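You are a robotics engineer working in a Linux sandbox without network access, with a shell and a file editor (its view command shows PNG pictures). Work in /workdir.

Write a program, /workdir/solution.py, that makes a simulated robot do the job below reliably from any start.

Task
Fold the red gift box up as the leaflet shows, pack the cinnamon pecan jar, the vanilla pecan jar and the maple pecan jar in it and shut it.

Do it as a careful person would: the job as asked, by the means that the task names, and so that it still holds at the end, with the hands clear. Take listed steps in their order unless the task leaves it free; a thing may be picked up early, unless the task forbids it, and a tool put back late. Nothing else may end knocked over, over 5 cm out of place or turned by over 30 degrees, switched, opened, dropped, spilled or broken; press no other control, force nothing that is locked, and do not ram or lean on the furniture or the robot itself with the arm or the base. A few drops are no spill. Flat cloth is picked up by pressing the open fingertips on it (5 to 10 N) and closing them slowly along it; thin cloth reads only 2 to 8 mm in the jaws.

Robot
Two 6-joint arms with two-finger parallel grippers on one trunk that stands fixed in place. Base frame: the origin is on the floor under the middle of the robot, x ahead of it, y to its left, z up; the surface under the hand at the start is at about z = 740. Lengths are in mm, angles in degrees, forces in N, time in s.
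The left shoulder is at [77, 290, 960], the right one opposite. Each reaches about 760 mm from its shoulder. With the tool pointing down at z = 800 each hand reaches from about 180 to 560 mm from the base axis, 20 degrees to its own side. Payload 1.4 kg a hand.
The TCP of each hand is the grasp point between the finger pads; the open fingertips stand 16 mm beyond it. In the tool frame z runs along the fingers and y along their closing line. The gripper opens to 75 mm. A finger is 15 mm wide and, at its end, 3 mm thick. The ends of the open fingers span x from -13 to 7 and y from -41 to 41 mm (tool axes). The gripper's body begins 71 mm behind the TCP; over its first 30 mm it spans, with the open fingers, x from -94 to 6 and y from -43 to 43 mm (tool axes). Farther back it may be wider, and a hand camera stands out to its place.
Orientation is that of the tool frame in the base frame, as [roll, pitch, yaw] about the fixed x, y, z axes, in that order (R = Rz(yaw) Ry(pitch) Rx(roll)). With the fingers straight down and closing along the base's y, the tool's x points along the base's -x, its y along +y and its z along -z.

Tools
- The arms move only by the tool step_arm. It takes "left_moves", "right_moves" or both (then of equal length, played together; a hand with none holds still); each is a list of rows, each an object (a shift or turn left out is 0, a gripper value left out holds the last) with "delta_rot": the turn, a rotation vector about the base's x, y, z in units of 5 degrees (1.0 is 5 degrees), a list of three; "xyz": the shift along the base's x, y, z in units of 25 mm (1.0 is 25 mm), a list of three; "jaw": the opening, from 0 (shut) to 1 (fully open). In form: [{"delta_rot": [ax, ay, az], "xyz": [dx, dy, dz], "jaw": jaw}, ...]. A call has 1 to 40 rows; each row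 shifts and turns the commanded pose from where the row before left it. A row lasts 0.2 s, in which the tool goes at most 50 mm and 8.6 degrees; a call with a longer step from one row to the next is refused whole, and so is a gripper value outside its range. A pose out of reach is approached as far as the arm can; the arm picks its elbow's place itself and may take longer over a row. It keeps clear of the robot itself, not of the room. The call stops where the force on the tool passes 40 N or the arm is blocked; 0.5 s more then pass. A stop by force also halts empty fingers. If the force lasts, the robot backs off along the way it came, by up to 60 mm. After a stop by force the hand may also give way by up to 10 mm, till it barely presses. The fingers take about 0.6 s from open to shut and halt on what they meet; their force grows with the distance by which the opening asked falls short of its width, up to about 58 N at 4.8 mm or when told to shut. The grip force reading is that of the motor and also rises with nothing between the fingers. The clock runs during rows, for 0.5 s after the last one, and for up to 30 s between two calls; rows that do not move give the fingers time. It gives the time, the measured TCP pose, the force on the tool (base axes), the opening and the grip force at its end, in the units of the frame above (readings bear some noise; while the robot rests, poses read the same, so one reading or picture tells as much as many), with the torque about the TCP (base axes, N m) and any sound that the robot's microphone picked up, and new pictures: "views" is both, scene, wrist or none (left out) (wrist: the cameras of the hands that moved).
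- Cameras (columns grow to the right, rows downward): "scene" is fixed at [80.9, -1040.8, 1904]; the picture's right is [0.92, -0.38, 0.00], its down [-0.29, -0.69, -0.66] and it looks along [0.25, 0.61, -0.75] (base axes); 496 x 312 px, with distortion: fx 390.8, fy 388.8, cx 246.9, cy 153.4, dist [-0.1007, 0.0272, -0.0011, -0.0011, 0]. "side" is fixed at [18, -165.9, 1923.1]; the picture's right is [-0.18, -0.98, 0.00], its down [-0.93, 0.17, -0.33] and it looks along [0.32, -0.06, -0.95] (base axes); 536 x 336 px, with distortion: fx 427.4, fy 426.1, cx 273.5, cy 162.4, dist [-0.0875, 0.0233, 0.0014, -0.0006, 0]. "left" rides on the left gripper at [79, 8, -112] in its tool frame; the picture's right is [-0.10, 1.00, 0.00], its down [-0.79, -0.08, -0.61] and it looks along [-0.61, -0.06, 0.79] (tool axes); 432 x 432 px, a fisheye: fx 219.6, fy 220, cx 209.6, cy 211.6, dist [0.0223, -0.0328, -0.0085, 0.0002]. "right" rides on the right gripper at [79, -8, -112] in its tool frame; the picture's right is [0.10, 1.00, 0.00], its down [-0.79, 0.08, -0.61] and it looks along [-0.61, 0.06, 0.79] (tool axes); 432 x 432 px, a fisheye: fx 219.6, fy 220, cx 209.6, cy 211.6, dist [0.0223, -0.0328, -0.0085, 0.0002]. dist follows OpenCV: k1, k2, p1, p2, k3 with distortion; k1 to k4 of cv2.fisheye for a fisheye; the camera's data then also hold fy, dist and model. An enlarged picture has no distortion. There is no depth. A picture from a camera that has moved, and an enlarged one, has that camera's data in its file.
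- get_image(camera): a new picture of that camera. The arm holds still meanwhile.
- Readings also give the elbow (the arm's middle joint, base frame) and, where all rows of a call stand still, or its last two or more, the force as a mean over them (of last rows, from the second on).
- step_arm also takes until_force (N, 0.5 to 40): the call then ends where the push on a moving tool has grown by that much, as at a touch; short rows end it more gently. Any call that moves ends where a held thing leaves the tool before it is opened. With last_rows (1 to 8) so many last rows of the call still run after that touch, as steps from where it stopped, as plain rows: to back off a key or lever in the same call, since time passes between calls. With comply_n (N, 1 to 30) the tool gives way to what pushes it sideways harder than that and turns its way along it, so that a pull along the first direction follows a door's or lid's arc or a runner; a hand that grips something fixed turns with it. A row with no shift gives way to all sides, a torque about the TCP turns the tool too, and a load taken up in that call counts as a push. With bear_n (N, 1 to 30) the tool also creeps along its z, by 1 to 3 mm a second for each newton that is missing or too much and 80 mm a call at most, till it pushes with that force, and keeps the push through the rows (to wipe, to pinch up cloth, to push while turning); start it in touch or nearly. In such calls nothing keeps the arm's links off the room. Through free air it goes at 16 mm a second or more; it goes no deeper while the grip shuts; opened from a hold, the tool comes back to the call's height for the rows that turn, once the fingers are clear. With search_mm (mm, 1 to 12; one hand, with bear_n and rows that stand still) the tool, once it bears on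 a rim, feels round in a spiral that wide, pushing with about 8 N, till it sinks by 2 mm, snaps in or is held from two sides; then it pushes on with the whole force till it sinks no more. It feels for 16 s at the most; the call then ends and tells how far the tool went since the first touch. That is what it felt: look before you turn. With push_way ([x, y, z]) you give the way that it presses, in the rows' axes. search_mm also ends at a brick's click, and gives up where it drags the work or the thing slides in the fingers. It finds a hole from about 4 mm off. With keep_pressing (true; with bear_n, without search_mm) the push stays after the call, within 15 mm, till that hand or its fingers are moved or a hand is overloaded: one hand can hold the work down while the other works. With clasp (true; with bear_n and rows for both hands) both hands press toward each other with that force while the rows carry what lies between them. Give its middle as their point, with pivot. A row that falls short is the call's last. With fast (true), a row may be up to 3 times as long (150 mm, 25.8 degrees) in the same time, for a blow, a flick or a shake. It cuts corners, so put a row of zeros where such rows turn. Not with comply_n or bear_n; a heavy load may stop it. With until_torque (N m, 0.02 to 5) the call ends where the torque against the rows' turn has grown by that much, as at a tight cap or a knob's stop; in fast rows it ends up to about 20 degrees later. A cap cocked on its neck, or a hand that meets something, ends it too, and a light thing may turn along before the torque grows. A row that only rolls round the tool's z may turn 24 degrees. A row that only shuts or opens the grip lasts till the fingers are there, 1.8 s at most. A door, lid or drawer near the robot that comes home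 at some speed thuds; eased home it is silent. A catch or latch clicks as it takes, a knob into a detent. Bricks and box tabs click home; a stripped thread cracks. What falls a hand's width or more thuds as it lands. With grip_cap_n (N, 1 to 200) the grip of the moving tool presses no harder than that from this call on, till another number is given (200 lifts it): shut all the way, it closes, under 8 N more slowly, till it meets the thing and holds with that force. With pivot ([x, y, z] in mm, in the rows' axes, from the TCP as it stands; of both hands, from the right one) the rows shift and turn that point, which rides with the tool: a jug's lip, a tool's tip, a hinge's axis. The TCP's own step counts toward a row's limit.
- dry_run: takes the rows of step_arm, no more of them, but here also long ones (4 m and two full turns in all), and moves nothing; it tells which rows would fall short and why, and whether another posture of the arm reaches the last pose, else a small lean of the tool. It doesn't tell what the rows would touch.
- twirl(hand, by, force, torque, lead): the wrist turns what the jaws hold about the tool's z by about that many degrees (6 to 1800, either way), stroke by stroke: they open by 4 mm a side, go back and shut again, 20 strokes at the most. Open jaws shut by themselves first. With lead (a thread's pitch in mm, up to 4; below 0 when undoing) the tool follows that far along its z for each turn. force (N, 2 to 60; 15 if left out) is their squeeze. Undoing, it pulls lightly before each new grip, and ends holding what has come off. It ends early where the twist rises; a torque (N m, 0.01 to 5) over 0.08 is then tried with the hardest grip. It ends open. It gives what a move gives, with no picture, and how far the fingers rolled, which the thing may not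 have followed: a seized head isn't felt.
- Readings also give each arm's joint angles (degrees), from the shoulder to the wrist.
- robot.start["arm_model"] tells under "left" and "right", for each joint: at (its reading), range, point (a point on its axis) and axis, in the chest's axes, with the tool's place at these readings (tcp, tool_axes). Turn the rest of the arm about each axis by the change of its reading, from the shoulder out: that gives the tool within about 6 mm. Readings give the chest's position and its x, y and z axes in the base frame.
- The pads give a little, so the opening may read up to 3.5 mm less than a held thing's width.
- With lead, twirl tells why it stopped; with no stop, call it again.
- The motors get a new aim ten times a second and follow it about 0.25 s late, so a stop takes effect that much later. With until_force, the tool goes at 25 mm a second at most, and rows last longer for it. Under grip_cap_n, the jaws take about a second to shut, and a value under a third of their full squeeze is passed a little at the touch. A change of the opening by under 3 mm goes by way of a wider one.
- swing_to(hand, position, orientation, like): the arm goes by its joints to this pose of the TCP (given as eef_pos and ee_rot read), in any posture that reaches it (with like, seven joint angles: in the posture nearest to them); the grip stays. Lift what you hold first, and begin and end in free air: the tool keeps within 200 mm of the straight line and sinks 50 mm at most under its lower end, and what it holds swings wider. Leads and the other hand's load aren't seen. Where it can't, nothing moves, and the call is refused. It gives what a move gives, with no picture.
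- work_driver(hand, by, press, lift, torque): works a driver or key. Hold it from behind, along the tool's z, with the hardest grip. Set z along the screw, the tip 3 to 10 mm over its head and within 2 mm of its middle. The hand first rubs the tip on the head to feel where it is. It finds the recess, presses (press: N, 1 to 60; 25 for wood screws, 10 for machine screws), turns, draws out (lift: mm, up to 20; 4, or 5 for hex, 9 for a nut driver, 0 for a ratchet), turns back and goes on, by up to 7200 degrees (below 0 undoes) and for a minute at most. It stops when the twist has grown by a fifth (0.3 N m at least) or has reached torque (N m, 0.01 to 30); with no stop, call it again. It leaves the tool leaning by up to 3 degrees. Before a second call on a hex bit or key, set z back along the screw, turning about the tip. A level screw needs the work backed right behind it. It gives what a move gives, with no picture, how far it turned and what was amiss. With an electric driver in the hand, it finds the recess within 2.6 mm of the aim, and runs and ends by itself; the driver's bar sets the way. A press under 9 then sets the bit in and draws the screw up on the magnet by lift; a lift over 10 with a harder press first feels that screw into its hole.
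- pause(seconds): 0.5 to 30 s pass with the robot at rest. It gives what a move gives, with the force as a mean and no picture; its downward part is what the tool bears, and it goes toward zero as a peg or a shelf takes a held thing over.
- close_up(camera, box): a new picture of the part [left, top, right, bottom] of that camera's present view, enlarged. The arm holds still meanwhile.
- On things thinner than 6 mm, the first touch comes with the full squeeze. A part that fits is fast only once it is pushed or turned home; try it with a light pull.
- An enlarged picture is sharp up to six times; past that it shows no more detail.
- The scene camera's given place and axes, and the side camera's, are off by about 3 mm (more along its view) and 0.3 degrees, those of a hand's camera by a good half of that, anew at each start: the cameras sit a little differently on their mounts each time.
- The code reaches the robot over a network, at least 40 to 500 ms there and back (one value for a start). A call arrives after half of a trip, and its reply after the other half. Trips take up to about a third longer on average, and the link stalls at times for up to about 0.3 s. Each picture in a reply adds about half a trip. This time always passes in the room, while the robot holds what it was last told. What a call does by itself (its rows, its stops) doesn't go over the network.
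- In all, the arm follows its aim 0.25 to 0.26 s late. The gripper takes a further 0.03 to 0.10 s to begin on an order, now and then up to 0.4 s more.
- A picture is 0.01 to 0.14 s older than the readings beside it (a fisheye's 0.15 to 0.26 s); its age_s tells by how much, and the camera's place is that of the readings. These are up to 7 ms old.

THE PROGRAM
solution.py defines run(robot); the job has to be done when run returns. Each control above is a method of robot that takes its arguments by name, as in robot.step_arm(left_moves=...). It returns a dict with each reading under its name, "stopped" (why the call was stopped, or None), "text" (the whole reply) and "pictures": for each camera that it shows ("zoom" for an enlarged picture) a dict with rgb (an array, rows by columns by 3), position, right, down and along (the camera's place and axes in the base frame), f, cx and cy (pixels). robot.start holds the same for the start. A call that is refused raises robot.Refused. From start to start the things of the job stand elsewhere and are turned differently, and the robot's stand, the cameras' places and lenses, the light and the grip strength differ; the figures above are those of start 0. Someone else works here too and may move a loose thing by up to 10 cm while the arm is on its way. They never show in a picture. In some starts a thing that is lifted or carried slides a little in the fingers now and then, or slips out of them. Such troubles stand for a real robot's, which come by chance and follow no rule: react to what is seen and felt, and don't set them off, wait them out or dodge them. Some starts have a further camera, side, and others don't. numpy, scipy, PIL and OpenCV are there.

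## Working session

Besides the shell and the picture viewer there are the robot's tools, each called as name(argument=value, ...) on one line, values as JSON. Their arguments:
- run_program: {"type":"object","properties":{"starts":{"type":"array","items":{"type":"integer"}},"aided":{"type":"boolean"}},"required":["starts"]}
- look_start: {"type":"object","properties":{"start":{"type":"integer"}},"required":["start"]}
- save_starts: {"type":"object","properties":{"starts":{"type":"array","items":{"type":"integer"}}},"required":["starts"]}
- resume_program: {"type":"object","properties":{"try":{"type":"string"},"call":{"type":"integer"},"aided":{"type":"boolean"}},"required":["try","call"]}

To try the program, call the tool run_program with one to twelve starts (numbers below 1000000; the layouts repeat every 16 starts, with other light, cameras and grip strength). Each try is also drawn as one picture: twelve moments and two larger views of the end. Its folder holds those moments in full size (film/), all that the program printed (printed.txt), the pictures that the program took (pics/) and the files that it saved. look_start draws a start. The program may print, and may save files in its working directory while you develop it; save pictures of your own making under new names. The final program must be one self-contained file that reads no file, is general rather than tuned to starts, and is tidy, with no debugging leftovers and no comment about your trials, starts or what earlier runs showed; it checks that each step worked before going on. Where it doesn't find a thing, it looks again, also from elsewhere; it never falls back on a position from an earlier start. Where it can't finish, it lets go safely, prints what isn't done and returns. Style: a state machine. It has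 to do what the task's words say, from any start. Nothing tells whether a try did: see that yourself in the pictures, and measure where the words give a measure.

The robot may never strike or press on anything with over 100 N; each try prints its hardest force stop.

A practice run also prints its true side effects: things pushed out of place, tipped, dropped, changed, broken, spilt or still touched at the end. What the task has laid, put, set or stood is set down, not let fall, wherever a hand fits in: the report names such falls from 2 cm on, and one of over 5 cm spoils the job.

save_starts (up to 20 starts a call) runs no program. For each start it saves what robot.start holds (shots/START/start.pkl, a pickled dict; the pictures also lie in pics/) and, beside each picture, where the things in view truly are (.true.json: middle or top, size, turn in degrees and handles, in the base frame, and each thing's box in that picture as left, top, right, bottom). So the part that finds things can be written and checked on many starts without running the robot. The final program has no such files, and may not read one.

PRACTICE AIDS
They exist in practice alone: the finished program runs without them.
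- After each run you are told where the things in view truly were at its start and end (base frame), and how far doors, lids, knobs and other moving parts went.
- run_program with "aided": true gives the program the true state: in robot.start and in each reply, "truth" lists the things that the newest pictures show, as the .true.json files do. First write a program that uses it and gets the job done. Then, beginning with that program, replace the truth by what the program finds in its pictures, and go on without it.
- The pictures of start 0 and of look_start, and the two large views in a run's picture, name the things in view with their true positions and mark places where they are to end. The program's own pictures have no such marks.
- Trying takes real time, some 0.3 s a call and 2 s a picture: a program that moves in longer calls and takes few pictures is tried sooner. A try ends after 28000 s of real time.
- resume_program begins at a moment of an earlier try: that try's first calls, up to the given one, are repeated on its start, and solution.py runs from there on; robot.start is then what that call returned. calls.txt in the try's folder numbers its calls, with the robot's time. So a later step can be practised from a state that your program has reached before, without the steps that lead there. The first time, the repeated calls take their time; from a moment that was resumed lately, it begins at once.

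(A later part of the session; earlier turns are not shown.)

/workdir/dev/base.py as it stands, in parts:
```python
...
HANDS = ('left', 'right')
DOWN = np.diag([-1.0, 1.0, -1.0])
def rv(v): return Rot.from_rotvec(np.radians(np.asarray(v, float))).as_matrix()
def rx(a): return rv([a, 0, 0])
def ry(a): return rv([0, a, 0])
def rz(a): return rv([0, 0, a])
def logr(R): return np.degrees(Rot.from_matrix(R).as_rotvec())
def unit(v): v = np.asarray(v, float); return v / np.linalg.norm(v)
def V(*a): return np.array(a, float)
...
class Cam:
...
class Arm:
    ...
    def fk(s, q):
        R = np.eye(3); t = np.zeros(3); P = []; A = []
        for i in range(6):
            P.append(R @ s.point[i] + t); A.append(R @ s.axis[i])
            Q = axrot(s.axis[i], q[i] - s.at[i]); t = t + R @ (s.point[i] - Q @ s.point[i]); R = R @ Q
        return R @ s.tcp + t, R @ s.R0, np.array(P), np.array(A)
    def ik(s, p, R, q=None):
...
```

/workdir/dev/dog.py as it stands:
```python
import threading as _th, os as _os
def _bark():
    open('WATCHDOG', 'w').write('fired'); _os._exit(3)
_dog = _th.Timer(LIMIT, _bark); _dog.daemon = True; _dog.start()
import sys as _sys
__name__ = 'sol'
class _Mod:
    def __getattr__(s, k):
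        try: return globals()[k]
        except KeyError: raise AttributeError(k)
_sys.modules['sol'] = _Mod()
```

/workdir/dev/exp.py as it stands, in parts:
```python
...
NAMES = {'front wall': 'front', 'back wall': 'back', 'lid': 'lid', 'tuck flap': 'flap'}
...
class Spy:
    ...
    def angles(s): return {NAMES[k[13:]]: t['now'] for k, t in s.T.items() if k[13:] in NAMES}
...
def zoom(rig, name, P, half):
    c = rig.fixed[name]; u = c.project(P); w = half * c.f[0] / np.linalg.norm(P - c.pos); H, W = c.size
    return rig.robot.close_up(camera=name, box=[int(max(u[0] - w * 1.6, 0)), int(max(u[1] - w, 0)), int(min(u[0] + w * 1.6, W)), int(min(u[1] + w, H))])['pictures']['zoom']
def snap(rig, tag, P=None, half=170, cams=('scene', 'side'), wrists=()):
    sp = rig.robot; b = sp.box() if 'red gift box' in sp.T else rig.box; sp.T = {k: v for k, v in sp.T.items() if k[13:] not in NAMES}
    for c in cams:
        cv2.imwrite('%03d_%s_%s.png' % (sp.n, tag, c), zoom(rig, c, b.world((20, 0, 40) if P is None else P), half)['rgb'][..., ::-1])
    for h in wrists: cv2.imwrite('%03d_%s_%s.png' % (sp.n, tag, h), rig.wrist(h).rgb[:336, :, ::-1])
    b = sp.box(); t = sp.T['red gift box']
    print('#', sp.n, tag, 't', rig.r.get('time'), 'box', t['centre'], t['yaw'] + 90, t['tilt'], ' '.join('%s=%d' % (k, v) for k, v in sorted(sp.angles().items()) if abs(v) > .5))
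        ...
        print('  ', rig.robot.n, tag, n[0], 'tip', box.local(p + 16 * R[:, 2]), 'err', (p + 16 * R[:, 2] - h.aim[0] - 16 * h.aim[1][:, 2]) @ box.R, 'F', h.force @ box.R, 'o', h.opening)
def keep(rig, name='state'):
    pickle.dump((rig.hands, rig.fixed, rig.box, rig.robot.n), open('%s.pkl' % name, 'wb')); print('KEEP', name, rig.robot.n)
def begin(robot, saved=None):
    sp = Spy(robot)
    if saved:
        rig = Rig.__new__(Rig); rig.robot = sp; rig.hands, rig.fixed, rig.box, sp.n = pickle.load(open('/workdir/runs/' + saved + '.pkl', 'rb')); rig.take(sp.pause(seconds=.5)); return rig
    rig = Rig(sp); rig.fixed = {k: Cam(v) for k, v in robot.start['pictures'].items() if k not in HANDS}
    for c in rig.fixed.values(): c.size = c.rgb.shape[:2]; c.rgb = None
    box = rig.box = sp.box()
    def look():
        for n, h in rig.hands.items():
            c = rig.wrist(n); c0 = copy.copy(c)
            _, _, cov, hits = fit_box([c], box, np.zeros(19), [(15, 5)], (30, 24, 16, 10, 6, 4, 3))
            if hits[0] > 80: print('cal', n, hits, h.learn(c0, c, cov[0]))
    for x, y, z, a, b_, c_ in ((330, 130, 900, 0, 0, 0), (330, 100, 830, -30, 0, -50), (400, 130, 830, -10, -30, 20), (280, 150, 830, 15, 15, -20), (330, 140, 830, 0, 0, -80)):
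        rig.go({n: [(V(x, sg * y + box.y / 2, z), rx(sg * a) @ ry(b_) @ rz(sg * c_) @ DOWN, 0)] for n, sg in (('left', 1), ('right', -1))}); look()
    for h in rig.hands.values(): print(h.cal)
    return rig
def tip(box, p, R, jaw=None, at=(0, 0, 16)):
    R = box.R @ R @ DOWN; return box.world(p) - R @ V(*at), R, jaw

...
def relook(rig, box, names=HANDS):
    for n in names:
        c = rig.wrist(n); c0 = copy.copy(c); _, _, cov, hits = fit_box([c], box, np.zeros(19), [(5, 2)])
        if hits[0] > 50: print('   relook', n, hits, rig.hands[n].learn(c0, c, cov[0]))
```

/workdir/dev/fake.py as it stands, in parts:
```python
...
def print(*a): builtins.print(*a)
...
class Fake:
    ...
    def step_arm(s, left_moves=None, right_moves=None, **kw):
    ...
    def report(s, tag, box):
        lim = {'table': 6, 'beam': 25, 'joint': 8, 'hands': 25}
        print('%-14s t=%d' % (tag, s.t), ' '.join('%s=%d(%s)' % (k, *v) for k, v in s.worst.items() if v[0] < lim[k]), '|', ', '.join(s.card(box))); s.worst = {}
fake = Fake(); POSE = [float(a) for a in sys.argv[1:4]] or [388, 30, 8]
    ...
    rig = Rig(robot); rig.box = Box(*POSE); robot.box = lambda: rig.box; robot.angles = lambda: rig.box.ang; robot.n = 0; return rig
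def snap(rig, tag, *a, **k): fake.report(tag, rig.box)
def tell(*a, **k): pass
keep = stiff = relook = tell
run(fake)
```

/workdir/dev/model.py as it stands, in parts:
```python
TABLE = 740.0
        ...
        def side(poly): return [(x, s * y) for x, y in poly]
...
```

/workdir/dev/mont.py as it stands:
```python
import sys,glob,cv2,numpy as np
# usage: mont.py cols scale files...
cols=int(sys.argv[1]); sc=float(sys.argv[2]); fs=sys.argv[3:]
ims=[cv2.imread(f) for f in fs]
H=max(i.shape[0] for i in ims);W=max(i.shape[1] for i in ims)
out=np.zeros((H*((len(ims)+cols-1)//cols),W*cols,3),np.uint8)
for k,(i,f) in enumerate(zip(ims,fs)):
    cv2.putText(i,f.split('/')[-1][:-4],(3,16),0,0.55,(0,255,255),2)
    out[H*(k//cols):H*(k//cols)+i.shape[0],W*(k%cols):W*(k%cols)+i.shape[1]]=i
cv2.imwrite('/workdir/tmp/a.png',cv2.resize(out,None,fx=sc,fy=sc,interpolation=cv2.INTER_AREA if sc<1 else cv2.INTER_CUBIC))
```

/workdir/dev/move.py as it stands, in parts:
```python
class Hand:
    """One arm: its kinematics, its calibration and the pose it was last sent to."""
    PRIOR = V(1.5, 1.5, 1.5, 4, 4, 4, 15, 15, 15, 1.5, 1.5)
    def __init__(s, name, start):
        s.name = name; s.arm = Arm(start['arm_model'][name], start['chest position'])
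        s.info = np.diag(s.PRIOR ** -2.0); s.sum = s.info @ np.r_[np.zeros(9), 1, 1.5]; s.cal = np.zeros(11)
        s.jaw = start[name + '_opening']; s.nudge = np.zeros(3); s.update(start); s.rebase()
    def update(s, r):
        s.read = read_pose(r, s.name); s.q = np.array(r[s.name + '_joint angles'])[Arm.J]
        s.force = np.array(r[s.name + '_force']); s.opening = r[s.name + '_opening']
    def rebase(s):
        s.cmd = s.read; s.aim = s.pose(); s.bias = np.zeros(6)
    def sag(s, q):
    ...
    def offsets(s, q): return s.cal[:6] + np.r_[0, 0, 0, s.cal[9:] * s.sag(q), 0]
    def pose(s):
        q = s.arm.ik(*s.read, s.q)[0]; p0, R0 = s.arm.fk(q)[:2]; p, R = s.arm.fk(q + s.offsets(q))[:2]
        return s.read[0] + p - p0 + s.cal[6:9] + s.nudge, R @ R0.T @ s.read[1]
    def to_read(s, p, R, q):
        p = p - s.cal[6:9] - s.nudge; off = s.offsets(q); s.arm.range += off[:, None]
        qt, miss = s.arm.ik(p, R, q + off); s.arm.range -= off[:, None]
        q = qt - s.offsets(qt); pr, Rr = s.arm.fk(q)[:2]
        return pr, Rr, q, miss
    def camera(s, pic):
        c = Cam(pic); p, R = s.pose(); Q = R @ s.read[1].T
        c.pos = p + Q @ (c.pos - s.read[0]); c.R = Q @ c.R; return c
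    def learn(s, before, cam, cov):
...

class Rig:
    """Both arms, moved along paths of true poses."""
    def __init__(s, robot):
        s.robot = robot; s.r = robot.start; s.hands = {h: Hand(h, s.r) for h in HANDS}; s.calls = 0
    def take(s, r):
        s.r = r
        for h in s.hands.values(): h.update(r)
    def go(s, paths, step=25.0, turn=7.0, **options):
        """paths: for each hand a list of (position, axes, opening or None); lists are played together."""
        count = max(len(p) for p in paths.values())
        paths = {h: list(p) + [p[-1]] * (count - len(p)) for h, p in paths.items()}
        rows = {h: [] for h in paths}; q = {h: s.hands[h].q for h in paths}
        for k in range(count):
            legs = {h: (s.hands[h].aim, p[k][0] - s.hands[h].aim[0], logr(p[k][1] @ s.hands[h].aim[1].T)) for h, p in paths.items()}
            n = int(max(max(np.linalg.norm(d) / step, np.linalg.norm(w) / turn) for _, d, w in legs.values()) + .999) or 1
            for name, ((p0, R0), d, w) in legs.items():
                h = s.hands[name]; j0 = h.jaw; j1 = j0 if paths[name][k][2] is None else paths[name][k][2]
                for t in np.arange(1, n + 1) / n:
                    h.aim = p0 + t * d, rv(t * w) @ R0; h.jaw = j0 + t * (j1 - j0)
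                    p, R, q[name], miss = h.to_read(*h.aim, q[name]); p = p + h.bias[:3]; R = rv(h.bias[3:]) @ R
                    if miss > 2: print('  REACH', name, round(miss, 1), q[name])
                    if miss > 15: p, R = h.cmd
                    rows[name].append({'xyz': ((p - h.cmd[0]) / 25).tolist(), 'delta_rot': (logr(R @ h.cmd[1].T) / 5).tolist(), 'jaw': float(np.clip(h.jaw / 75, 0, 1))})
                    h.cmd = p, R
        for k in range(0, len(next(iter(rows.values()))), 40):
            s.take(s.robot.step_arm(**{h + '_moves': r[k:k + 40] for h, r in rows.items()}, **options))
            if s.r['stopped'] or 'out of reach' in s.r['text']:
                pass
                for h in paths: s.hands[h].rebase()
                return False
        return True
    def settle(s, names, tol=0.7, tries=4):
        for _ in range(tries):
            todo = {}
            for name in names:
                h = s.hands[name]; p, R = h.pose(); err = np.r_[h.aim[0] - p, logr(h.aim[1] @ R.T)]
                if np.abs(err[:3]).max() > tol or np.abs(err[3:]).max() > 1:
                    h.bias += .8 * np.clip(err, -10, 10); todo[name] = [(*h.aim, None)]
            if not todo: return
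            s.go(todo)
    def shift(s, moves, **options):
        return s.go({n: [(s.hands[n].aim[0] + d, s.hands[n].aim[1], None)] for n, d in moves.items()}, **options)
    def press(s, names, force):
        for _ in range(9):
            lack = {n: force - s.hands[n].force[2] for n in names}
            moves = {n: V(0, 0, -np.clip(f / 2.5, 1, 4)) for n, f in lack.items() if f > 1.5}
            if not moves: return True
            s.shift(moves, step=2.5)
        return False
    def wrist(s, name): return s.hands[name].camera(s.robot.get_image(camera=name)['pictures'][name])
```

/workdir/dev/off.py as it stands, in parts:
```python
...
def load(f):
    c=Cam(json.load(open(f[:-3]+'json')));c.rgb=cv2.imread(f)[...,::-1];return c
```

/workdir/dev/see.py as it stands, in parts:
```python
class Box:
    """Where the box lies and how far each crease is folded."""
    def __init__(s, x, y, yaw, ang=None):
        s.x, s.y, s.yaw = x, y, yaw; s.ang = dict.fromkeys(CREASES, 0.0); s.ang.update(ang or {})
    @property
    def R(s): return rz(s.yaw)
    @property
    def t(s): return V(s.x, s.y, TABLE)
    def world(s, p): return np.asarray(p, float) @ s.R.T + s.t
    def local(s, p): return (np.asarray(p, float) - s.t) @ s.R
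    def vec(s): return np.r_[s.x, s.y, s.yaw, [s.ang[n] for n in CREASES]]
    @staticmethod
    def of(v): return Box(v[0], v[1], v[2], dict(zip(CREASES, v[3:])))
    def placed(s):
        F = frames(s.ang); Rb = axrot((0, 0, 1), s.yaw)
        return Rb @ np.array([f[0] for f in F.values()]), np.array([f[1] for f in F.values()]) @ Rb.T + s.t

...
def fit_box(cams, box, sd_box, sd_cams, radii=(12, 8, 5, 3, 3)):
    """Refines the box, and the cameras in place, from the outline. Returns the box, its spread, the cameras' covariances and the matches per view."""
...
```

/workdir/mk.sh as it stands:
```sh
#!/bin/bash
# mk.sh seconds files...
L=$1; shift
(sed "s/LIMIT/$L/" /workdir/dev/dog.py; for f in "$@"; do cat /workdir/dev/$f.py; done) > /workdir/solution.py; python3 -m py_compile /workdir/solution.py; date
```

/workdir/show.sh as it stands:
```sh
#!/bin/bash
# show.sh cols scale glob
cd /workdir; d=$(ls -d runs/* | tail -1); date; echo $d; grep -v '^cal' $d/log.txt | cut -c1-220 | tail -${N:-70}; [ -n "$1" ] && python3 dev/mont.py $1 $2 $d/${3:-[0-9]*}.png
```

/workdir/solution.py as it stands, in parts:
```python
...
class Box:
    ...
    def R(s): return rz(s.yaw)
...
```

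```bash
cd /workdir; ./show.sh 4 0.6
```

```text
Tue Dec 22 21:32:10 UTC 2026
runs/021_start9
# 75 s t 98.5 box [398.0, 27.0, 742.0] 5.0 0 front=16
  stiff l dq [-0.02, -1.76, -0.79, 3.0, -0.82, -0.38] tau [-1.84, -10.47, -4.85, 0.72, -0.49, 0.01]
  stiff r dq [-0.1, 0.23, 0.86, -1.74, 0.26, -0.01] tau [-0.2, -0.06, 0.32, 0.25, 0.1, 0.05]
   87 a90 l tip [31.8 44.2 -1.3] err [-3.2 -0.8 14.6] F [ 1.9  4.9 26.9] o 0.0
   87 a90 r tip [-76.  -49.4  51. ] err [-20.2  -3.   -2.4] F [-7.3 -2.2  5.9] o 0.0
# 88 a90 t 117.0 box [400.0, 26.0, 741.0] 6.0 0 front=77
   89 rel90 l tip [31.7 44.1 -1.2] err [-3.3 -0.9 14.6] F [ 0.6  4.8 26.6] o 0.0
   89 rel90 r tip [-121.8  -45.6   16.5] err [-0.1  0.8 -0. ] F [ 0.4 -1.7  1.2] o 0.0
# 90 rel90 t 120.2 box [400.0, 26.0, 741.0] 6.0 0 front=38
   91 a120 l tip [30.7 44.6 -1.3] err [-3.2 -1.  14.6] F [ 1.4  4.6 27. ] o 0.0
   91 a120 r tip [-44.8 -48.2  41.6] err [-13.7  -1.8  -2.5] F [-7.6 -2.7  3.2] o 0.0
# 92 a120 t 123.7 box [400.0, 26.0, 741.0] 6.0 0 front=115
   93 rel120 l tip [30.6 44.6 -1.2] err [-3.3 -1.  14.7] F [ 2.5  4.6 26.6] o 0.0
   93 rel120 r tip [-116.2  -45.3   24.5] err [ 0.2  1.1 -0.7] F [-0.5 -0.   1.2] o 0.0
# 94 rel120 t 127.4 box [400.0, 26.0, 741.0] 6.0 0 front=59
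   95 a150 l tip [30.7 44.5 -1.3] err [-3.2 -1.1 14.5] F [ 1.8  4.7 26.7] o 0.0
   95 a150 r tip [-42.  -47.8  22.1] err [-27.3  -1.4  -1.5] F [-11.6  -1.4   8.3] o 0.0
# 96 a150 t 131.4 box [400.0, 26.0, 741.0] 6.0 0 fearL=-4 fearR=-4 front=136
   97 rel150 l tip [30.5 44.4 -1.2] err [-3.4 -1.2 14.7] F [ 1.8  4.4 25.9] o 0.0
   97 rel150 r tip [-109.2  -46.7   32.5] err [ 0.6 -0.3 -0.4] F [ 2.6  1.5 -1.5] o 0.0
# 98 rel150 t 135.4 box [400.0, 26.0, 741.0] 6.0 0 fearL=-1 fearR=-1 front=72
   99 a178 l tip [31.2 43.9 -1.2] err [-2.7 -1.7 14.7] F [ 1.8  4.7 27.4] o 0.0
   99 a178 r tip [-59.6 -52.2   1.5] err [-48.9  -5.8   2.2] F [-14.5  -2.6  25.3] o 0.0
# 100 a178 t 139.3 box [401.0, 25.0, 741.0] 6.0 0 fearL=0 fearR=0 front=112
   101 rel178 l tip [34.  42.8 -1.6] err [ 0.1 -2.8 14.3] F [ 2.3  5.1 25.7] o 0.0
   101 rel178 r tip [-103.8  -45.7   38.2] err [-1.2  0.7 -0.9] F [ 1.5  2.  -0.9] o 0.0
# 102 rel178 t 143.5 box [409.0, 22.0, 741.0] 11.0 0 fearL=0 fearR=0 front=74
   103 later l tip [29.5 45.3 -1.6] err [-0.2 -2.8 14.3] F [ 2.8  4.9 25.7] o 0.0
   103 later r tip [-115.4  -30.8   38.2] err [-1.1  0.8 -0.9] F [ 1.7  1.8 -0.9] o 0.0
# 104 later t 143.5 box [409.0, 22.0, 741.0] 11.0 0 fearL=0 fearR=0 front=74
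KEEP front2 104
```

View /workdir/tmp/a.png

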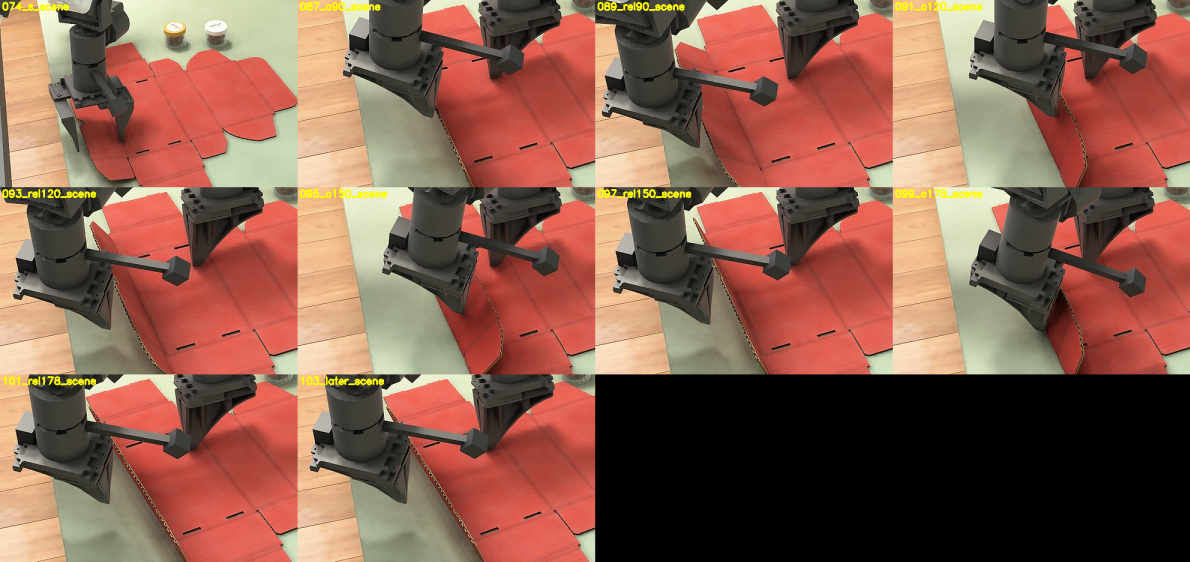

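```bash
cd /workdir
python3 - <<'E'
exec(open('/workdir/dev/base.py').read())
np.set_printoptions(precision=1,suppress=True)
st=pickle.load(open('/workdir/shots/9/start.pkl','rb')); arm=Arm(st['arm_model']['right'],st['chest position'])
print(arm.range.T, arm.point, arm.axis)
B=rz(6); R=B@rx(15)@rz(145)@DOWN
D=[((-76,-49,51),(-20.2,-3,-2.4),(-7.3,-2.2,5.9)),((-45,-48,42),(-13.7,-1.8,-2.5),(-7.6,-2.7,3.2)),((-42,-48,22),(-27.3,-1.4,-1.5),(-11.6,-1.4,8.3)),((-60,-52,1),(-48.9,-5.8,2.2),(-14.5,-2.6,25.3))]
for p,e,F in D:
    t=B@V(*p)+V(400,26,740); q,_=arm.ik(t-16*R[:,2],R); _,_,P,A=arm.fk(q); J=np.cross(A,t-P).T/1000
    for k in (20,30): print(e,B.T@J@np.diag(1/V(300,340,340,k,k,k))@J.T@B@V(*F)*1000, J.T@B@V(*F))
E
```

```text
[[-148.  -88.    2.  -88.    2. -118.]
 [ 173.  118.  175.   88.  178.  118.]] [[  60.1 -300.   919.1]
 [  76.2 -288.1  960. ]
 [ 167.5 -220.7 1198.4]
 [ 370.4  -71.  1192.6]
 [ 402.5  -47.3 1118.8]
 [ 371.   -70.8 1083.3]] [[ 0.   0.   1. ]
 [-0.6  0.8  0. ]
 [-0.6  0.8  0. ]
 [-0.6  0.8  0. ]
 [-0.8 -0.6 -0. ]
 [ 0.  -0.  -1. ]]
(-20.2, -3, -2.4) [-19.6  -8.3  -4.3] [ 1.1 -0.9  1.4  1.5 -0.5  0.2]
(-20.2, -3, -2.4) [-13.6  -5.4  -2.9] [ 1.1 -0.9  1.4  1.5 -0.5  0.2]
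(-13.7, -1.8, -2.5) [-24.2 -11.6  -7. ] [ 0.9  0.1  2.3  1.8 -0.4  0.3]
(-13.7, -1.8, -2.5) [-17.1  -8.   -5.3] [ 0.9  0.1  2.3  1.8 -0.4  0.3]
(-27.3, -1.4, -1.5) [-31.7  -7.5  -6.3] [ 2.3 -1.2  2.2  2.1 -1.1  0.3]
(-27.3, -1.4, -1.5) [-22.3  -4.6  -4.3] [ 2.3 -1.2  2.2  2.1 -1.1  0.3]
(-48.9, -5.8, 2.2) [-25.5  -1.8   1.5] [ 2.6 -6.5  0.   2.  -1.2  0.2]
(-48.9, -5.8, 2.2) [-16.6   0.6   3.4] [ 2.6 -6.5  0.   2.  -1.2  0.2]
```

```bash
cd /workdir; python3 - <<'E'
s=open('dev/move.py').read()
a=s.index('class Rig:')
hand=s[:a]
hand=hand.replace("    def __init__(s, name, start):","    STIFF = V(300, 340, 340, 24, 24, 24)\n    push = np.zeros(3)\n    def __init__(s, name, start):")
hand=hand.replace("s.cmd = s.read; s.aim = s.pose(); s.bias = np.zeros(6)","s.cmd = s.read; s.aim = s.pose(); s.bias = np.zeros(6); s.push = np.zeros(3)")
hand=hand.replace("def to_read(s, p, R, q):","def to_read(s, p, R, q, push):")
hand=hand.replace("q = qt - s.offsets(qt); pr, Rr = s.arm.fk(q)[:2]\n","q = qt - s.offsets(qt); pr, Rr, P, A = s.arm.fk(q)\n        pr, Rr = s.arm.fk(q + np.degrees(np.cross(A, pr + 16 * Rr[:, 2] - P) @ push / 1000 / s.STIFF))[:2]\n")
hand=hand.replace("    def update(s, r):","    @property\n    def side(s): return 1 if s.name == 'left' else -1\n    def point(s, on=TIP):\n        p, R = s.pose(); return p + R @ (V(*on) * (1, s.side, 1))\n    def update(s, r):")
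pre='''TIP, NOSE = (0, 0, 16), (6.5, 0, 16)
UP = V(0, 0, 1)
def lean_and_spin(R, side):
    axis = np.cross(UP, -R[:, 2]); lean = axis / (np.linalg.norm(axis) + 1e-12) * np.degrees(np.arccos(np.clip(-R[2, 2], -1, 1)))
    Q = rv(-lean) @ R @ DOWN
    return V(lean[0], lean[1], (np.degrees(np.arctan2(Q[1, 0], Q[0, 0])) + 40 * side + 180) % 360 - 180 - 40 * side)
def axes(w): return rv((w[0], w[1], 0)) @ rz(w[2]) @ DOWN
def goal(box, hand, p, out=0, back=0, spin=0, jaw=0, on=TIP, push=(0, 0, 0)):
    s = hand.side; m = V(1, s, 1); R = box.R @ rx(-s * out) @ ry(-back) @ rz(s * spin) @ DOWN
    return box.world(m * p) - R @ (m * on), R, jaw, box.R @ (m * push)
'''
rig='''class Rig:
    """Both arms, moved along paths of true poses."""
    def __init__(s, robot):
        s.robot = robot; s.r = robot.start; s.hands = {h: Hand(h, s.r) for h in HANDS}
    def take(s, r):
        s.r = r
        for h in s.hands.values(): h.update(r)
    def go(s, paths, step=35.0, turn=8.0, **options):
        """paths: for each hand a list of (position, axes, opening, push); lists are played together."""
        count = max(len(p) for p in paths.values())
        paths = {h: list(p) + [p[-1]] * (count - len(p)) for h, p in paths.items()}
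        rows = {h: [] for h in paths}; q = {h: h.q for h in paths}
        for k in range(count):
            first = {h: np.r_[h.aim[0], lean_and_spin(h.aim[1], h.side), h.jaw, h.push] for h in paths}
            legs = {h: np.r_[p[k][0], lean_and_spin(p[k][1], h.side), p[k][2], p[k][3]] - first[h] for h, p in paths.items()}
            n = int(max(max(np.linalg.norm(d[:3]) / step, np.linalg.norm(d[3:6]) / turn, np.linalg.norm(d[7:]) / 8) for d in legs.values()) + .99) or 1
            for t in np.arange(1, n + 1) / n:
                steps = {}
                for h in paths:
                    v = first[h] + t * legs[h]; h.aim = v[:3], axes(v[3:6]); h.jaw = v[6]; h.push = v[7:]
                    p, R, q[h], miss = h.to_read(*h.aim, q[h], h.push); p = p + h.bias[:3]; R = rv(h.bias[3:]) @ R
                    if miss > 2: print('  REACH', h.name, round(miss, 1), q[h])
                    steps[h] = p - h.cmd[0], logr(R @ h.cmd[1].T); h.cmd = p, R
                parts = int(max(max(np.linalg.norm(d) / 49, np.linalg.norm(w) / 8.5) for d, w in steps.values())) + 1
                for h, (d, w) in steps.items():
                    rows[h] += [{'xyz': (d / 25 / parts).tolist(), 'delta_rot': (w / 5 / parts).tolist(), 'jaw': float(np.clip(h.jaw / 75, 0, 1))}] * parts
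        for k in range(0, len(next(iter(rows.values()))), 40):
            s.take(s.robot.step_arm(**{h.name + '_moves': r[k:k + 40] for h, r in rows.items()}, **options))
            if s.r['stopped'] or 'out of reach' in s.r['text']:
                for h in paths: h.rebase()
                return False
        record(s)
        return True
    def settle(s, hands, tol=1.0, tries=3):
        for _ in range(tries):
            todo = {}
            for h in hands:
                p, R = h.pose(); err = np.r_[h.aim[0] - p, logr(h.aim[1] @ R.T)]
                if np.abs(err[:3]).max() > tol or np.abs(err[3:]).max() > 1.5:
                    h.bias += .9 * np.clip(err, -15, 15); todo[h] = [(*h.aim, h.jaw, h.push)]
            if not todo: return
            s.go(todo)
    def shift(s, moves, jaw=None, push=None, **options):
        return s.go({h: [(h.aim[0] + d, h.aim[1], h.jaw if jaw is None else jaw, h.push if push is None else push)] for h, d in moves.items()}, **options)
    def travel(s, goals, height):
        """Up, over at a height that clears the work, and down."""
        def raised(p, R, jaw): return p + UP * max(TABLE + height - (p + 16 * R[:, 2])[2], 0), R, jaw, np.zeros(3)
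        ok = s.go({h: [raised(*h.aim, h.jaw), raised(*g[:3]), g] for h, g in goals.items()}); s.settle(goals); return ok
    def land(s, hands, drop, force):
        """Sets the fingertips down by drop and presses with that force."""
        s.shift({h: -drop * UP for h in hands}, step=6); s.shift({h: 0 * UP for h in hands}, push=-min(force, 16) * UP)
        for _ in range(6):
            lack = {h: force - h.force[2] for h in hands if abs(force - h.force[2]) > 2.5}
            if not lack: break
            s.shift({h: -UP * np.clip((f - force - h.push[2]) / 2.2, -5, 4) for h, f in lack.items()}, push=-force * UP)
        return not lack
    def wrist(s, name): return s.hands[name].camera(s.robot.get_image(camera=name)['pictures'][name])
'''
open('dev/move.py','w').write(pre+hand+rig)
e=open('dev/exp.py').read()
e=e[:e.index('def tip(')]
e=e.replace("rig.go({n: [(V(x, sg * y + box.y / 2, z), rx(sg * a) @ ry(b_) @ rz(sg * c_) @ DOWN, 0)]","rig.go({rig.hands[n]: [(V(x, sg * y + box.y / 2, z), rx(sg * a) @ ry(b_) @ rz(sg * c_) @ DOWN, 0, np.zeros(3))]")
a=e.index('def snap'); b=e.index('def keep')
e=e[:a]+'''def snap(rig, tag, P=(20, 0, 40), half=170, cams=('scene',), wrists=(), expect={}):
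    sp = rig.robot; b = rig.box; old = dict(b.ang); sp.T = {k: v for k, v in sp.T.items() if k[13:] not in NAMES}; got = {}
    tell(rig, tag, b)
    for c in cams: got[c] = Cam(zoom(rig, c, b.world(P), half))
    for h in wrists: got[h] = rig.wrist(h)
    for k, c in got.items(): cv2.imwrite('%03d_%s_%s.png' % (sp.n, tag, k), c.rgb[:336, :, ::-1])
    new = sp.angles(); old.update(expect); old.update(new)
    if 'red gift box' in sp.T:
        t = sp.T['red gift box']; b.x, b.y, b.yaw, b.ang = t['centre'][0], t['centre'][1], t['yaw'] + 90, old
        print('#', sp.n, tag, 't', rig.r.get('time'), 'box', *[int(v) for v in t['centre'] + [t['yaw'] + 90, t['tilt']]], ' '.join('%s=%d' % (k, v) for k, v in sorted(new.items()) if abs(v) > 1.5))
    pickle.dump((got, b, new), open('%03d_%s.pkl' % (sp.n, tag), 'wb'))
def tell(rig, tag, box):
    o = ''
    for n, h in rig.hands.items():
        p = h.point(); f = lambda v: ','.join('%d' % round(x) for x in v)
        o += ' | %s %s e %s F %s o%d' % (n[0], f(box.local(p)), f((p - h.aim[0] - 16 * h.aim[1][:, 2]) @ box.R), f(h.force @ box.R), h.opening)
    print('  ', tag + o)
def record(rig):
    with open('joints.pkl', 'ab') as f:
        for n, h in rig.hands.items(): pickle.dump((n, h.q, h.read, h.cmd, h.force, rig.r[n + '_moment'], h.push), f)
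'''+e[b:]+'''def relook(rig, hands):
    for h in hands:
        c = rig.wrist(h.name); c0 = copy.copy(c); _, _, cov, hits = fit_box([c], rig.box, np.zeros(19), [(5, 2)])
        if hits[0] > 50:
            aim = h.aim; print('   relook', h.name, hits, h.learn(c0, c, cov[0])); rig.go({h: [(*aim, h.jaw, h.push)]})
'''
open('dev/exp.py','w').write(e)
f=open('dev/fake.py').read()
f=f.replace("def snap(rig, tag, *a, **k): fake.report(tag, rig.box)","def snap(rig, tag, *a, expect={}, **k): rig.box.ang.update(expect); fake.report(tag, rig.box)")
f=f.replace("keep = stiff = relook = tell","keep = record = relook = tell\nHand.STIFF = Hand.STIFF * 1e6\nRig.land = lambda s, hands, drop, force: s.shift({h: -drop * UP for h in hands})")
open('dev/fake.py','w').write(f)
E
cat > dev/fold.py <<'E'
def cs(a): return np.cos(np.radians(a)), np.sin(np.radians(a))
def crease_moment(width, angle):
    """N mm that a crease of this width takes at its first fold to that angle."""
    return 0.03 * width * min(angle, 5.7 + 0.43 * angle)

def hold(rig, h, x, y, height=40, **attitude):
    rig.travel({h: goal(rig.box, h, (x, y, 13), **attitude)}, height); return rig.land([h], 10, 27)

def flat_fold(rig, h, tag, hinge, outward, length, width, thrust, stops, height=40, **attitude):
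    box = rig.box; hinge = V(*hinge, 1.5); o = V(*outward, 0); r = length * .82
    def at(a):
        c, s = cs(a); along = o * c + UP * s; normal = UP * c - o * s; m = crease_moment(width, a)
        if a <= 55: p = hinge + length * along - 1.5 * UP; f = normal * m / length - along * thrust * (1 - a / 110)
        elif a <= 90: p = hinge + o * (length * c + 1.5) + UP * (r - 1.5); f = normal * m / length - along * thrust * (90 - a) / 70
        else: p = hinge + r * along - 1.5 * normal; f = normal * m / r
        return goal(box, h, p, on=NOSE, push=f, **attitude)
    rig.travel({h: goal(box, h, hinge + o * (length + 6) + 8.5 * UP, on=NOSE, **attitude)}, height); relook(rig, [h])
    rig.land([h], 10, 6); tell(rig, 'down', box)
    miss = TABLE - (h.aim[0] + h.aim[1] @ NOSE)[2]; print('   miss', miss, h.point(NOSE)[2] - TABLE)
    h.nudge = h.nudge + miss * UP; h.aim = h.aim[0] + miss * UP, h.aim[1]
    p, R, j, f = at(0); rig.go({h: [(p, R, j, f - 4 * UP), (p, R, j, f - 1 * UP)]}); tell(rig, 'edge', box)
    a0 = 0
    for a1 in stops:
        rig.go({h: [at(a) for a in np.linspace(a0, a1, int((a1 - a0) / 10) + 2)[1:]]}); a0 = a1
        snap(rig, '%s%d' % (tag, a1), hinge * (1, h.side, 20), 110, expect={tag: a1})
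    rig.go({h: [at(a)[:3] + (np.zeros(3),) for a in (150, 125, 100, 70)]}); rig.shift({h: 40 * UP}); h.aim = h.aim[0] - h.nudge, h.aim[1]; h.nudge = np.zeros(3)
    snap(rig, tag + 'rest', hinge * (1, h.side, 20), 110, expect={tag: 90})
E
cat > dev/e9.py <<'E'
def run(robot):
    rig = begin(robot, '009_start9/state'); box = rig.box; L, R = rig.hands['left'], rig.hands['right']
    rig.travel({L: goal(box, L, (0, 150, 90)), R: goal(box, R, (0, 150, 90))}, 60)
    hold(rig, L, 38, 40, out=12)
    flat_fold(rig, R, 'front', (-56.5, 50), (-1, 0), 65.2, 200, 7, (20, 90, 140, 178), out=12, spin=-145)
    keep(rig, 'front')
    flat_fold(rig, R, 'bearR', (84, 100), (0, 1), 52, 60, 4, (20, 90, 178), height=90, spin=80)
    keep(rig, 'bear')
E
./mk.sh 600 base model see move exp fold e9; python3 dev/fake.py
```

```text
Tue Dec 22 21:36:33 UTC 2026
   miss -5.684341886080801e-13 -4.85565317376313e-06
front20        t=15 beam=4(rbody) | l:finger-base 0 z13..16, r:finger-front 0 z13..16
front90        t=17  | l:finger-base 0 z13..16, r:finger-front 0 z1..16
front140       t=19  | l:finger-base 0 z13..16, r:finger-front 0 z13..16
front178       t=21  | l:finger-base 0 z13..16, r:finger-base 1 z16..16, r:finger-front 0 z16..16
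frontrest      t=24  | l:finger-base 0 z13..16
   miss 0.0 -2.1827465843671234e-05
bearR20        t=35  | l:finger-base 0 z13..16, r:finger-bearR 0 z13..16
bearR90        t=37  | l:finger-base 0 z13..16, r:finger-bearR 0 z4..16
bearR178       t=40 hands=3(hand/arm) | l:finger-base 0 z13..16, r:finger-back 1 z16..16, r:finger-bearR 0 z16..16
bearRrest      t=43 hands=4(hand/arm) | l:finger-base 0 z13..16
```

```bash
cd /workdir; cat >> dev/fold.py <<'E'

def drag(rig, target):
    box = rig.box; hands = list(rig.hands.values()); att = dict(out=10, back=10)
    rig.travel({h: goal(box, h, (20, 85, 13), **att) for h in hands}, 60); rig.land(hands, 10, 12)
    grips = {h: (box.local(h.aim[0]), box.R.T @ h.aim[1]) for h in hands}; a = V(box.x, box.y, box.yaw); paths = {h: [] for h in hands}
    for t in np.linspace(0, 1, 5):
        b, ahead = Box(*(a + t * (target - a))), Box(*(a + (t + .01) * (target - a)))
        for h, (p, R) in grips.items(): paths[h].append((b.world(p), b.R @ R, 0, 5 * unit(ahead.world(p) - b.world(p)) - 12 * UP))
    rig.go(paths, step=15); tell(rig, 'dragged', box); rig.shift({h: 0 * UP for h in hands}, push=-12 * UP); rig.shift({h: 25 * UP for h in hands}, push=0 * UP, step=10)
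E
python3 - <<'E'
s=open('/workdir/dev/e9.py').read()
s=s.replace("    rig.travel({L: goal(box, L, (0, 150, 90)), R: goal(box, R, (0, 150, 90))}, 60)\n","    drag(rig, V(412, 5, 0)); box.x, box.y, box.yaw = 412, 5, 0; snap(rig, 'drag'); keep(rig, 'drag')\n    rig.travel({R: goal(box, R, (-100, 100, 60), spin=-60)}, 40)\n")
s=s.replace("hold(rig, L, 38, 40, out=12)","hold(rig, L, 38, 50, out=17)")
open('/workdir/dev/e9.py','w').write(s)
E
./mk.sh 900 base model see move exp fold e9; python3 dev/fake.py | cut -d'|' -f1
```

```text
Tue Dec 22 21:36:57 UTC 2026
drag           t=9  
   miss -5.684341886080801e-13 -5.752582751483715e-06
front20        t=21 beam=19(rbody) 
front90        t=24  
front140       t=26  
front178       t=27  
frontrest      t=30  
   miss 0.0 -1.8481587744645367e-05
bearR20        t=42  
bearR90        t=44  
bearR178       t=47 hands=14(body/camera) 
bearRrest      t=49  
```

resume_program(try="009_start9", call=15, aided=true)

```text
start 9: the program ran to its end; ended at 99 s after 55 calls; force stops 0; side effects: gift box is still touched; picture: runs/022_start9/film.png
truly, at the start (base frame, mm): red gift box middle [388.0, 30.0, 741.0], turned -82.0 degrees; cinnamon pecan jar middle [518.0, 240.0, 761.0], turned -59.0 degrees; red gift box inside top [392.0, 31.0, 743.0], turned -82.0 degrees; vanilla pecan jar middle [604.0, 217.0, 761.0], turned 11.0 degrees; maple pecan jar middle [361.0, -273.0, 761.0], turned -90.0 degrees; red gift box right front ear middle [319.0, -106.0, 741.0], turned to -0.0 degrees (shut 90.0, open 0.0); red gift box right outer wall middle [407.0, -104.0, 741.0], turned to -0.0 degrees (shut 90.0, open 0.0); red gift box front wall middle [300.0, 18.0, 741.0], turned to 0.0 degrees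 (shut 90.0, open 0.0); red gift box right wall top middle [412.0, -140.0, 741.0], turned to 0.0 degrees (shut 90.0, open 0.0); red gift box right inner wall middle [417.0, -175.0, 741.0], turned to 0.0 degrees (shut 90.0, open 0.0); red gift box right back ear middle [492.0, -81.0, 741.0], turned to 0.0 degrees (shut 90.0, open 0.0); large flame ring middle [355.0, 380.0, 749.0], turned -81.0 degrees; red gift box back wall middle [476.0, 43.0, 741.0], turned to -0.0 degrees (shut 90.0, open 0.0); red gift box left front ear middle [284.0, 142.0, 741.0], turned to -0.0 degrees (shut 90.0, open 0.0); red gift box left outer wall middle [369.0, 165.0, 741.0], turned to -0.0 degrees (shut 90.0, open 0.0); red gift box right lid wing middle [579.0, -60.0, 741.0], turned to 0.0 degrees (shut 90.0, open 0.0)
truly, at the end (base frame, mm): red gift box middle [401.0, 14.0, 741.0], turned -86.0 degrees; cinnamon pecan jar middle [518.0, 240.0, 761.0], turned -59.0 degrees; red gift box inside top [405.0, 14.0, 743.0], turned -86.0 degrees; vanilla pecan jar middle [604.0, 217.0, 761.0], turned 11.0 degrees; maple pecan jar middle [361.0, -273.0, 761.0], turned -90.0 degrees; red gift box back wall middle [490.0, 20.0, 741.0], turned to 0.0 degrees (shut 90.0, open 0.0); red gift box left back ear middle [479.0, 145.0, 742.0], turned to 0.1 degrees (shut 90.0, open 0.0); red gift box left outer wall middle [391.0, 149.0, 742.0], turned to 0.0 degrees (shut 90.0, open 0.0); red gift box right back ear middle [498.0, -104.0, 742.0], turned to 1.3 degrees (shut 90.0, open 0.0); red gift box left wall top middle [388.0, 185.0, 742.0], turned to -0.0 degrees (shut 90.0, open 0.0); red gift box right outer wall middle [411.0, -122.0, 742.0], turned to 0.2 degrees (shut 90.0, open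 0.0); red gift box right lid wing middle [586.0, -89.0, 742.0], turned to 0.1 degrees (shut 90.0, open 0.0); red gift box right wall top middle [414.0, -158.0, 742.0], turned to -0.0 degrees (shut 90.0, open 0.0); red gift box front wall middle [313.0, 7.0, 742.0], turned to 0.2 degrees (shut 90.0, open 0.0); red gift box left front ear middle [304.0, 132.0, 742.0], turned to 0.0 degrees (shut 90.0, open 0.0); red gift box right inner wall middle [416.0, -193.0, 742.0], turned to -0.0 degrees (shut 90.0, open 0.0)
truly, parts that move: red gift box right front ear turns from 90 (shut) to 0 (open) degrees: -0 at the start, -0 to -0 on the way, 0 at the end; red gift box right outer wall turns from 90 (shut) to 0 (open) degrees: -0 at the start, -0 to 0.2 on the way, 0.2 at the end; red gift box front wall turns from 90 (shut) to 0 (open) degrees: 0 at the start, 0 to 0.3 on the way, 0.2 at the end; red gift box right wall top turns from 90 (shut) to 0 (open) degrees: 0 at the start, 0 to 0 on the way, -0 at the end; red gift box right inner wall turns from 90 (shut) to 0 (open) degrees: 0 at the start, 0 to 0 on the way, -0 at the end; red gift box right back ear turns from 90 (shut) to 0 (open) degrees: 0 at the start, 0 to 1.3 on the way, 1.3 at the end; red gift box back wall turns from 90 (shut) to 0 (open) degrees: -0 at the start, -0 to -0 on the way, 0 at the end; red gift box left front ear turns from 90 (shut) to 0 (open) degrees: -0 at the start, -0 to -0 on the way, 0 at the end
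```

```bash
cd /workdir; ./show.sh 4 0.6
```

```text
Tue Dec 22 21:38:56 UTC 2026
runs/022_start9
   dragged | l 38,62,2 e -14,9,-2 F -5,5,10 o0 | r 25,-111,3 e -3,4,-3 F 2,4,9 o0
   drag | l 18,85,26 e -2,0,-4 F 0,0,-1 o0 | r 18,-83,27 e -2,2,-4 F -1,1,-1 o0
# 26 drag t 36.5 box 401 14 742 4 0 
KEEP drag 26
   relook right [112] [ 1.2 -1.7 -2.9 -0.6  0.4  0. ]
   down | l 35,51,-2 e -3,1,-4 F 2,3,26 o0 | r -134,-47,3 e -1,0,-1 F 1,2,4 o0
   miss -3.090909090911623 2.137780249822299
   edge | l 35,51,-2 e -3,1,-4 F 1,3,25 o0 | r -126,-48,2 e 2,-1,2 F -5,-1,0 o0
   front20 | l 35,51,-2 e -3,1,-4 F 1,3,25 o0 | r -113,-41,27 e 10,5,4 F 0,1,-2 o0
# 45 front20 t 61.8 box 401 14 741 4 0 
   front90 | l 35,51,-2 e -3,1,-4 F 1,3,26 o0 | r -54,-44,59 e 10,2,5 F 0,-1,-1 o0
# 47 front90 t 64.7 box 401 14 741 4 0 
   front140 | l 35,51,-2 e -3,1,-4 F 1,3,25 o0 | r -14,-48,39 e 7,-2,1 F -3,-1,0 o0
# 49 front140 t 67.3 box 401 14 741 4 0 
   front178 | l 35,51,-2 e -3,1,-4 F 1,3,24 o0 | r -17,-53,2 e -9,-6,-4 F 0,1,7 o0
# 51 front178 t 69.4 box 401 14 741 4 0 
   frontrest | l 35,51,-2 e -3,1,-4 F 0,2,26 o0 | r -86,-46,96 e -1,1,-1 F 0,0,-1 o0
# 54 frontrest t 73.1 box 401 14 741 4 0 
KEEP front 54
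   relook right [128] [-1.2  0.1  0.7 -0.2  0.1 -0.3]
   down | l 35,51,-2 e -3,1,-4 F 0,3,26 o0 | r 84,-167,-1 e -1,-2,-1 F 0,0,7 o0
   miss 0.0 -1.2057968086407982
   edge | l 35,51,-2 e -3,1,-4 F 1,2,25 o0 | r 84,-155,1 e -1,3,1 F -1,-2,1 o0
   bearR20 | l 35,51,-2 e -3,1,-4 F 1,4,25 o0 | r 84,-153,16 e -1,2,-2 F 1,0,-3 o0
# 63 bearR20 t 88.6 box 401 14 741 4 0 
   bearR90 | l 35,51,-2 e -3,1,-4 F 2,3,26 o0 | r 86,-106,43 e 1,2,1 F -2,-2,0 o0
# 65 bearR90 t 91.5 box 401 14 741 4 0 
   bearR178 | l 35,51,-2 e -3,1,-4 F 1,4,25 o0 | r 83,-67,3 e -3,-3,-1 F -3,-2,6 o0
# 67 bearR178 t 94.7 box 401 14 741 4 0 
   bearRrest | l 35,51,-2 e -3,1,-4 F 0,3,26 o0 | r 86,-128,80 e 0,-2,-3 F 4,0,-2 o0
# 70 bearRrest t 98.0 box 401 14 741 4 0 
KEEP bear 70
```

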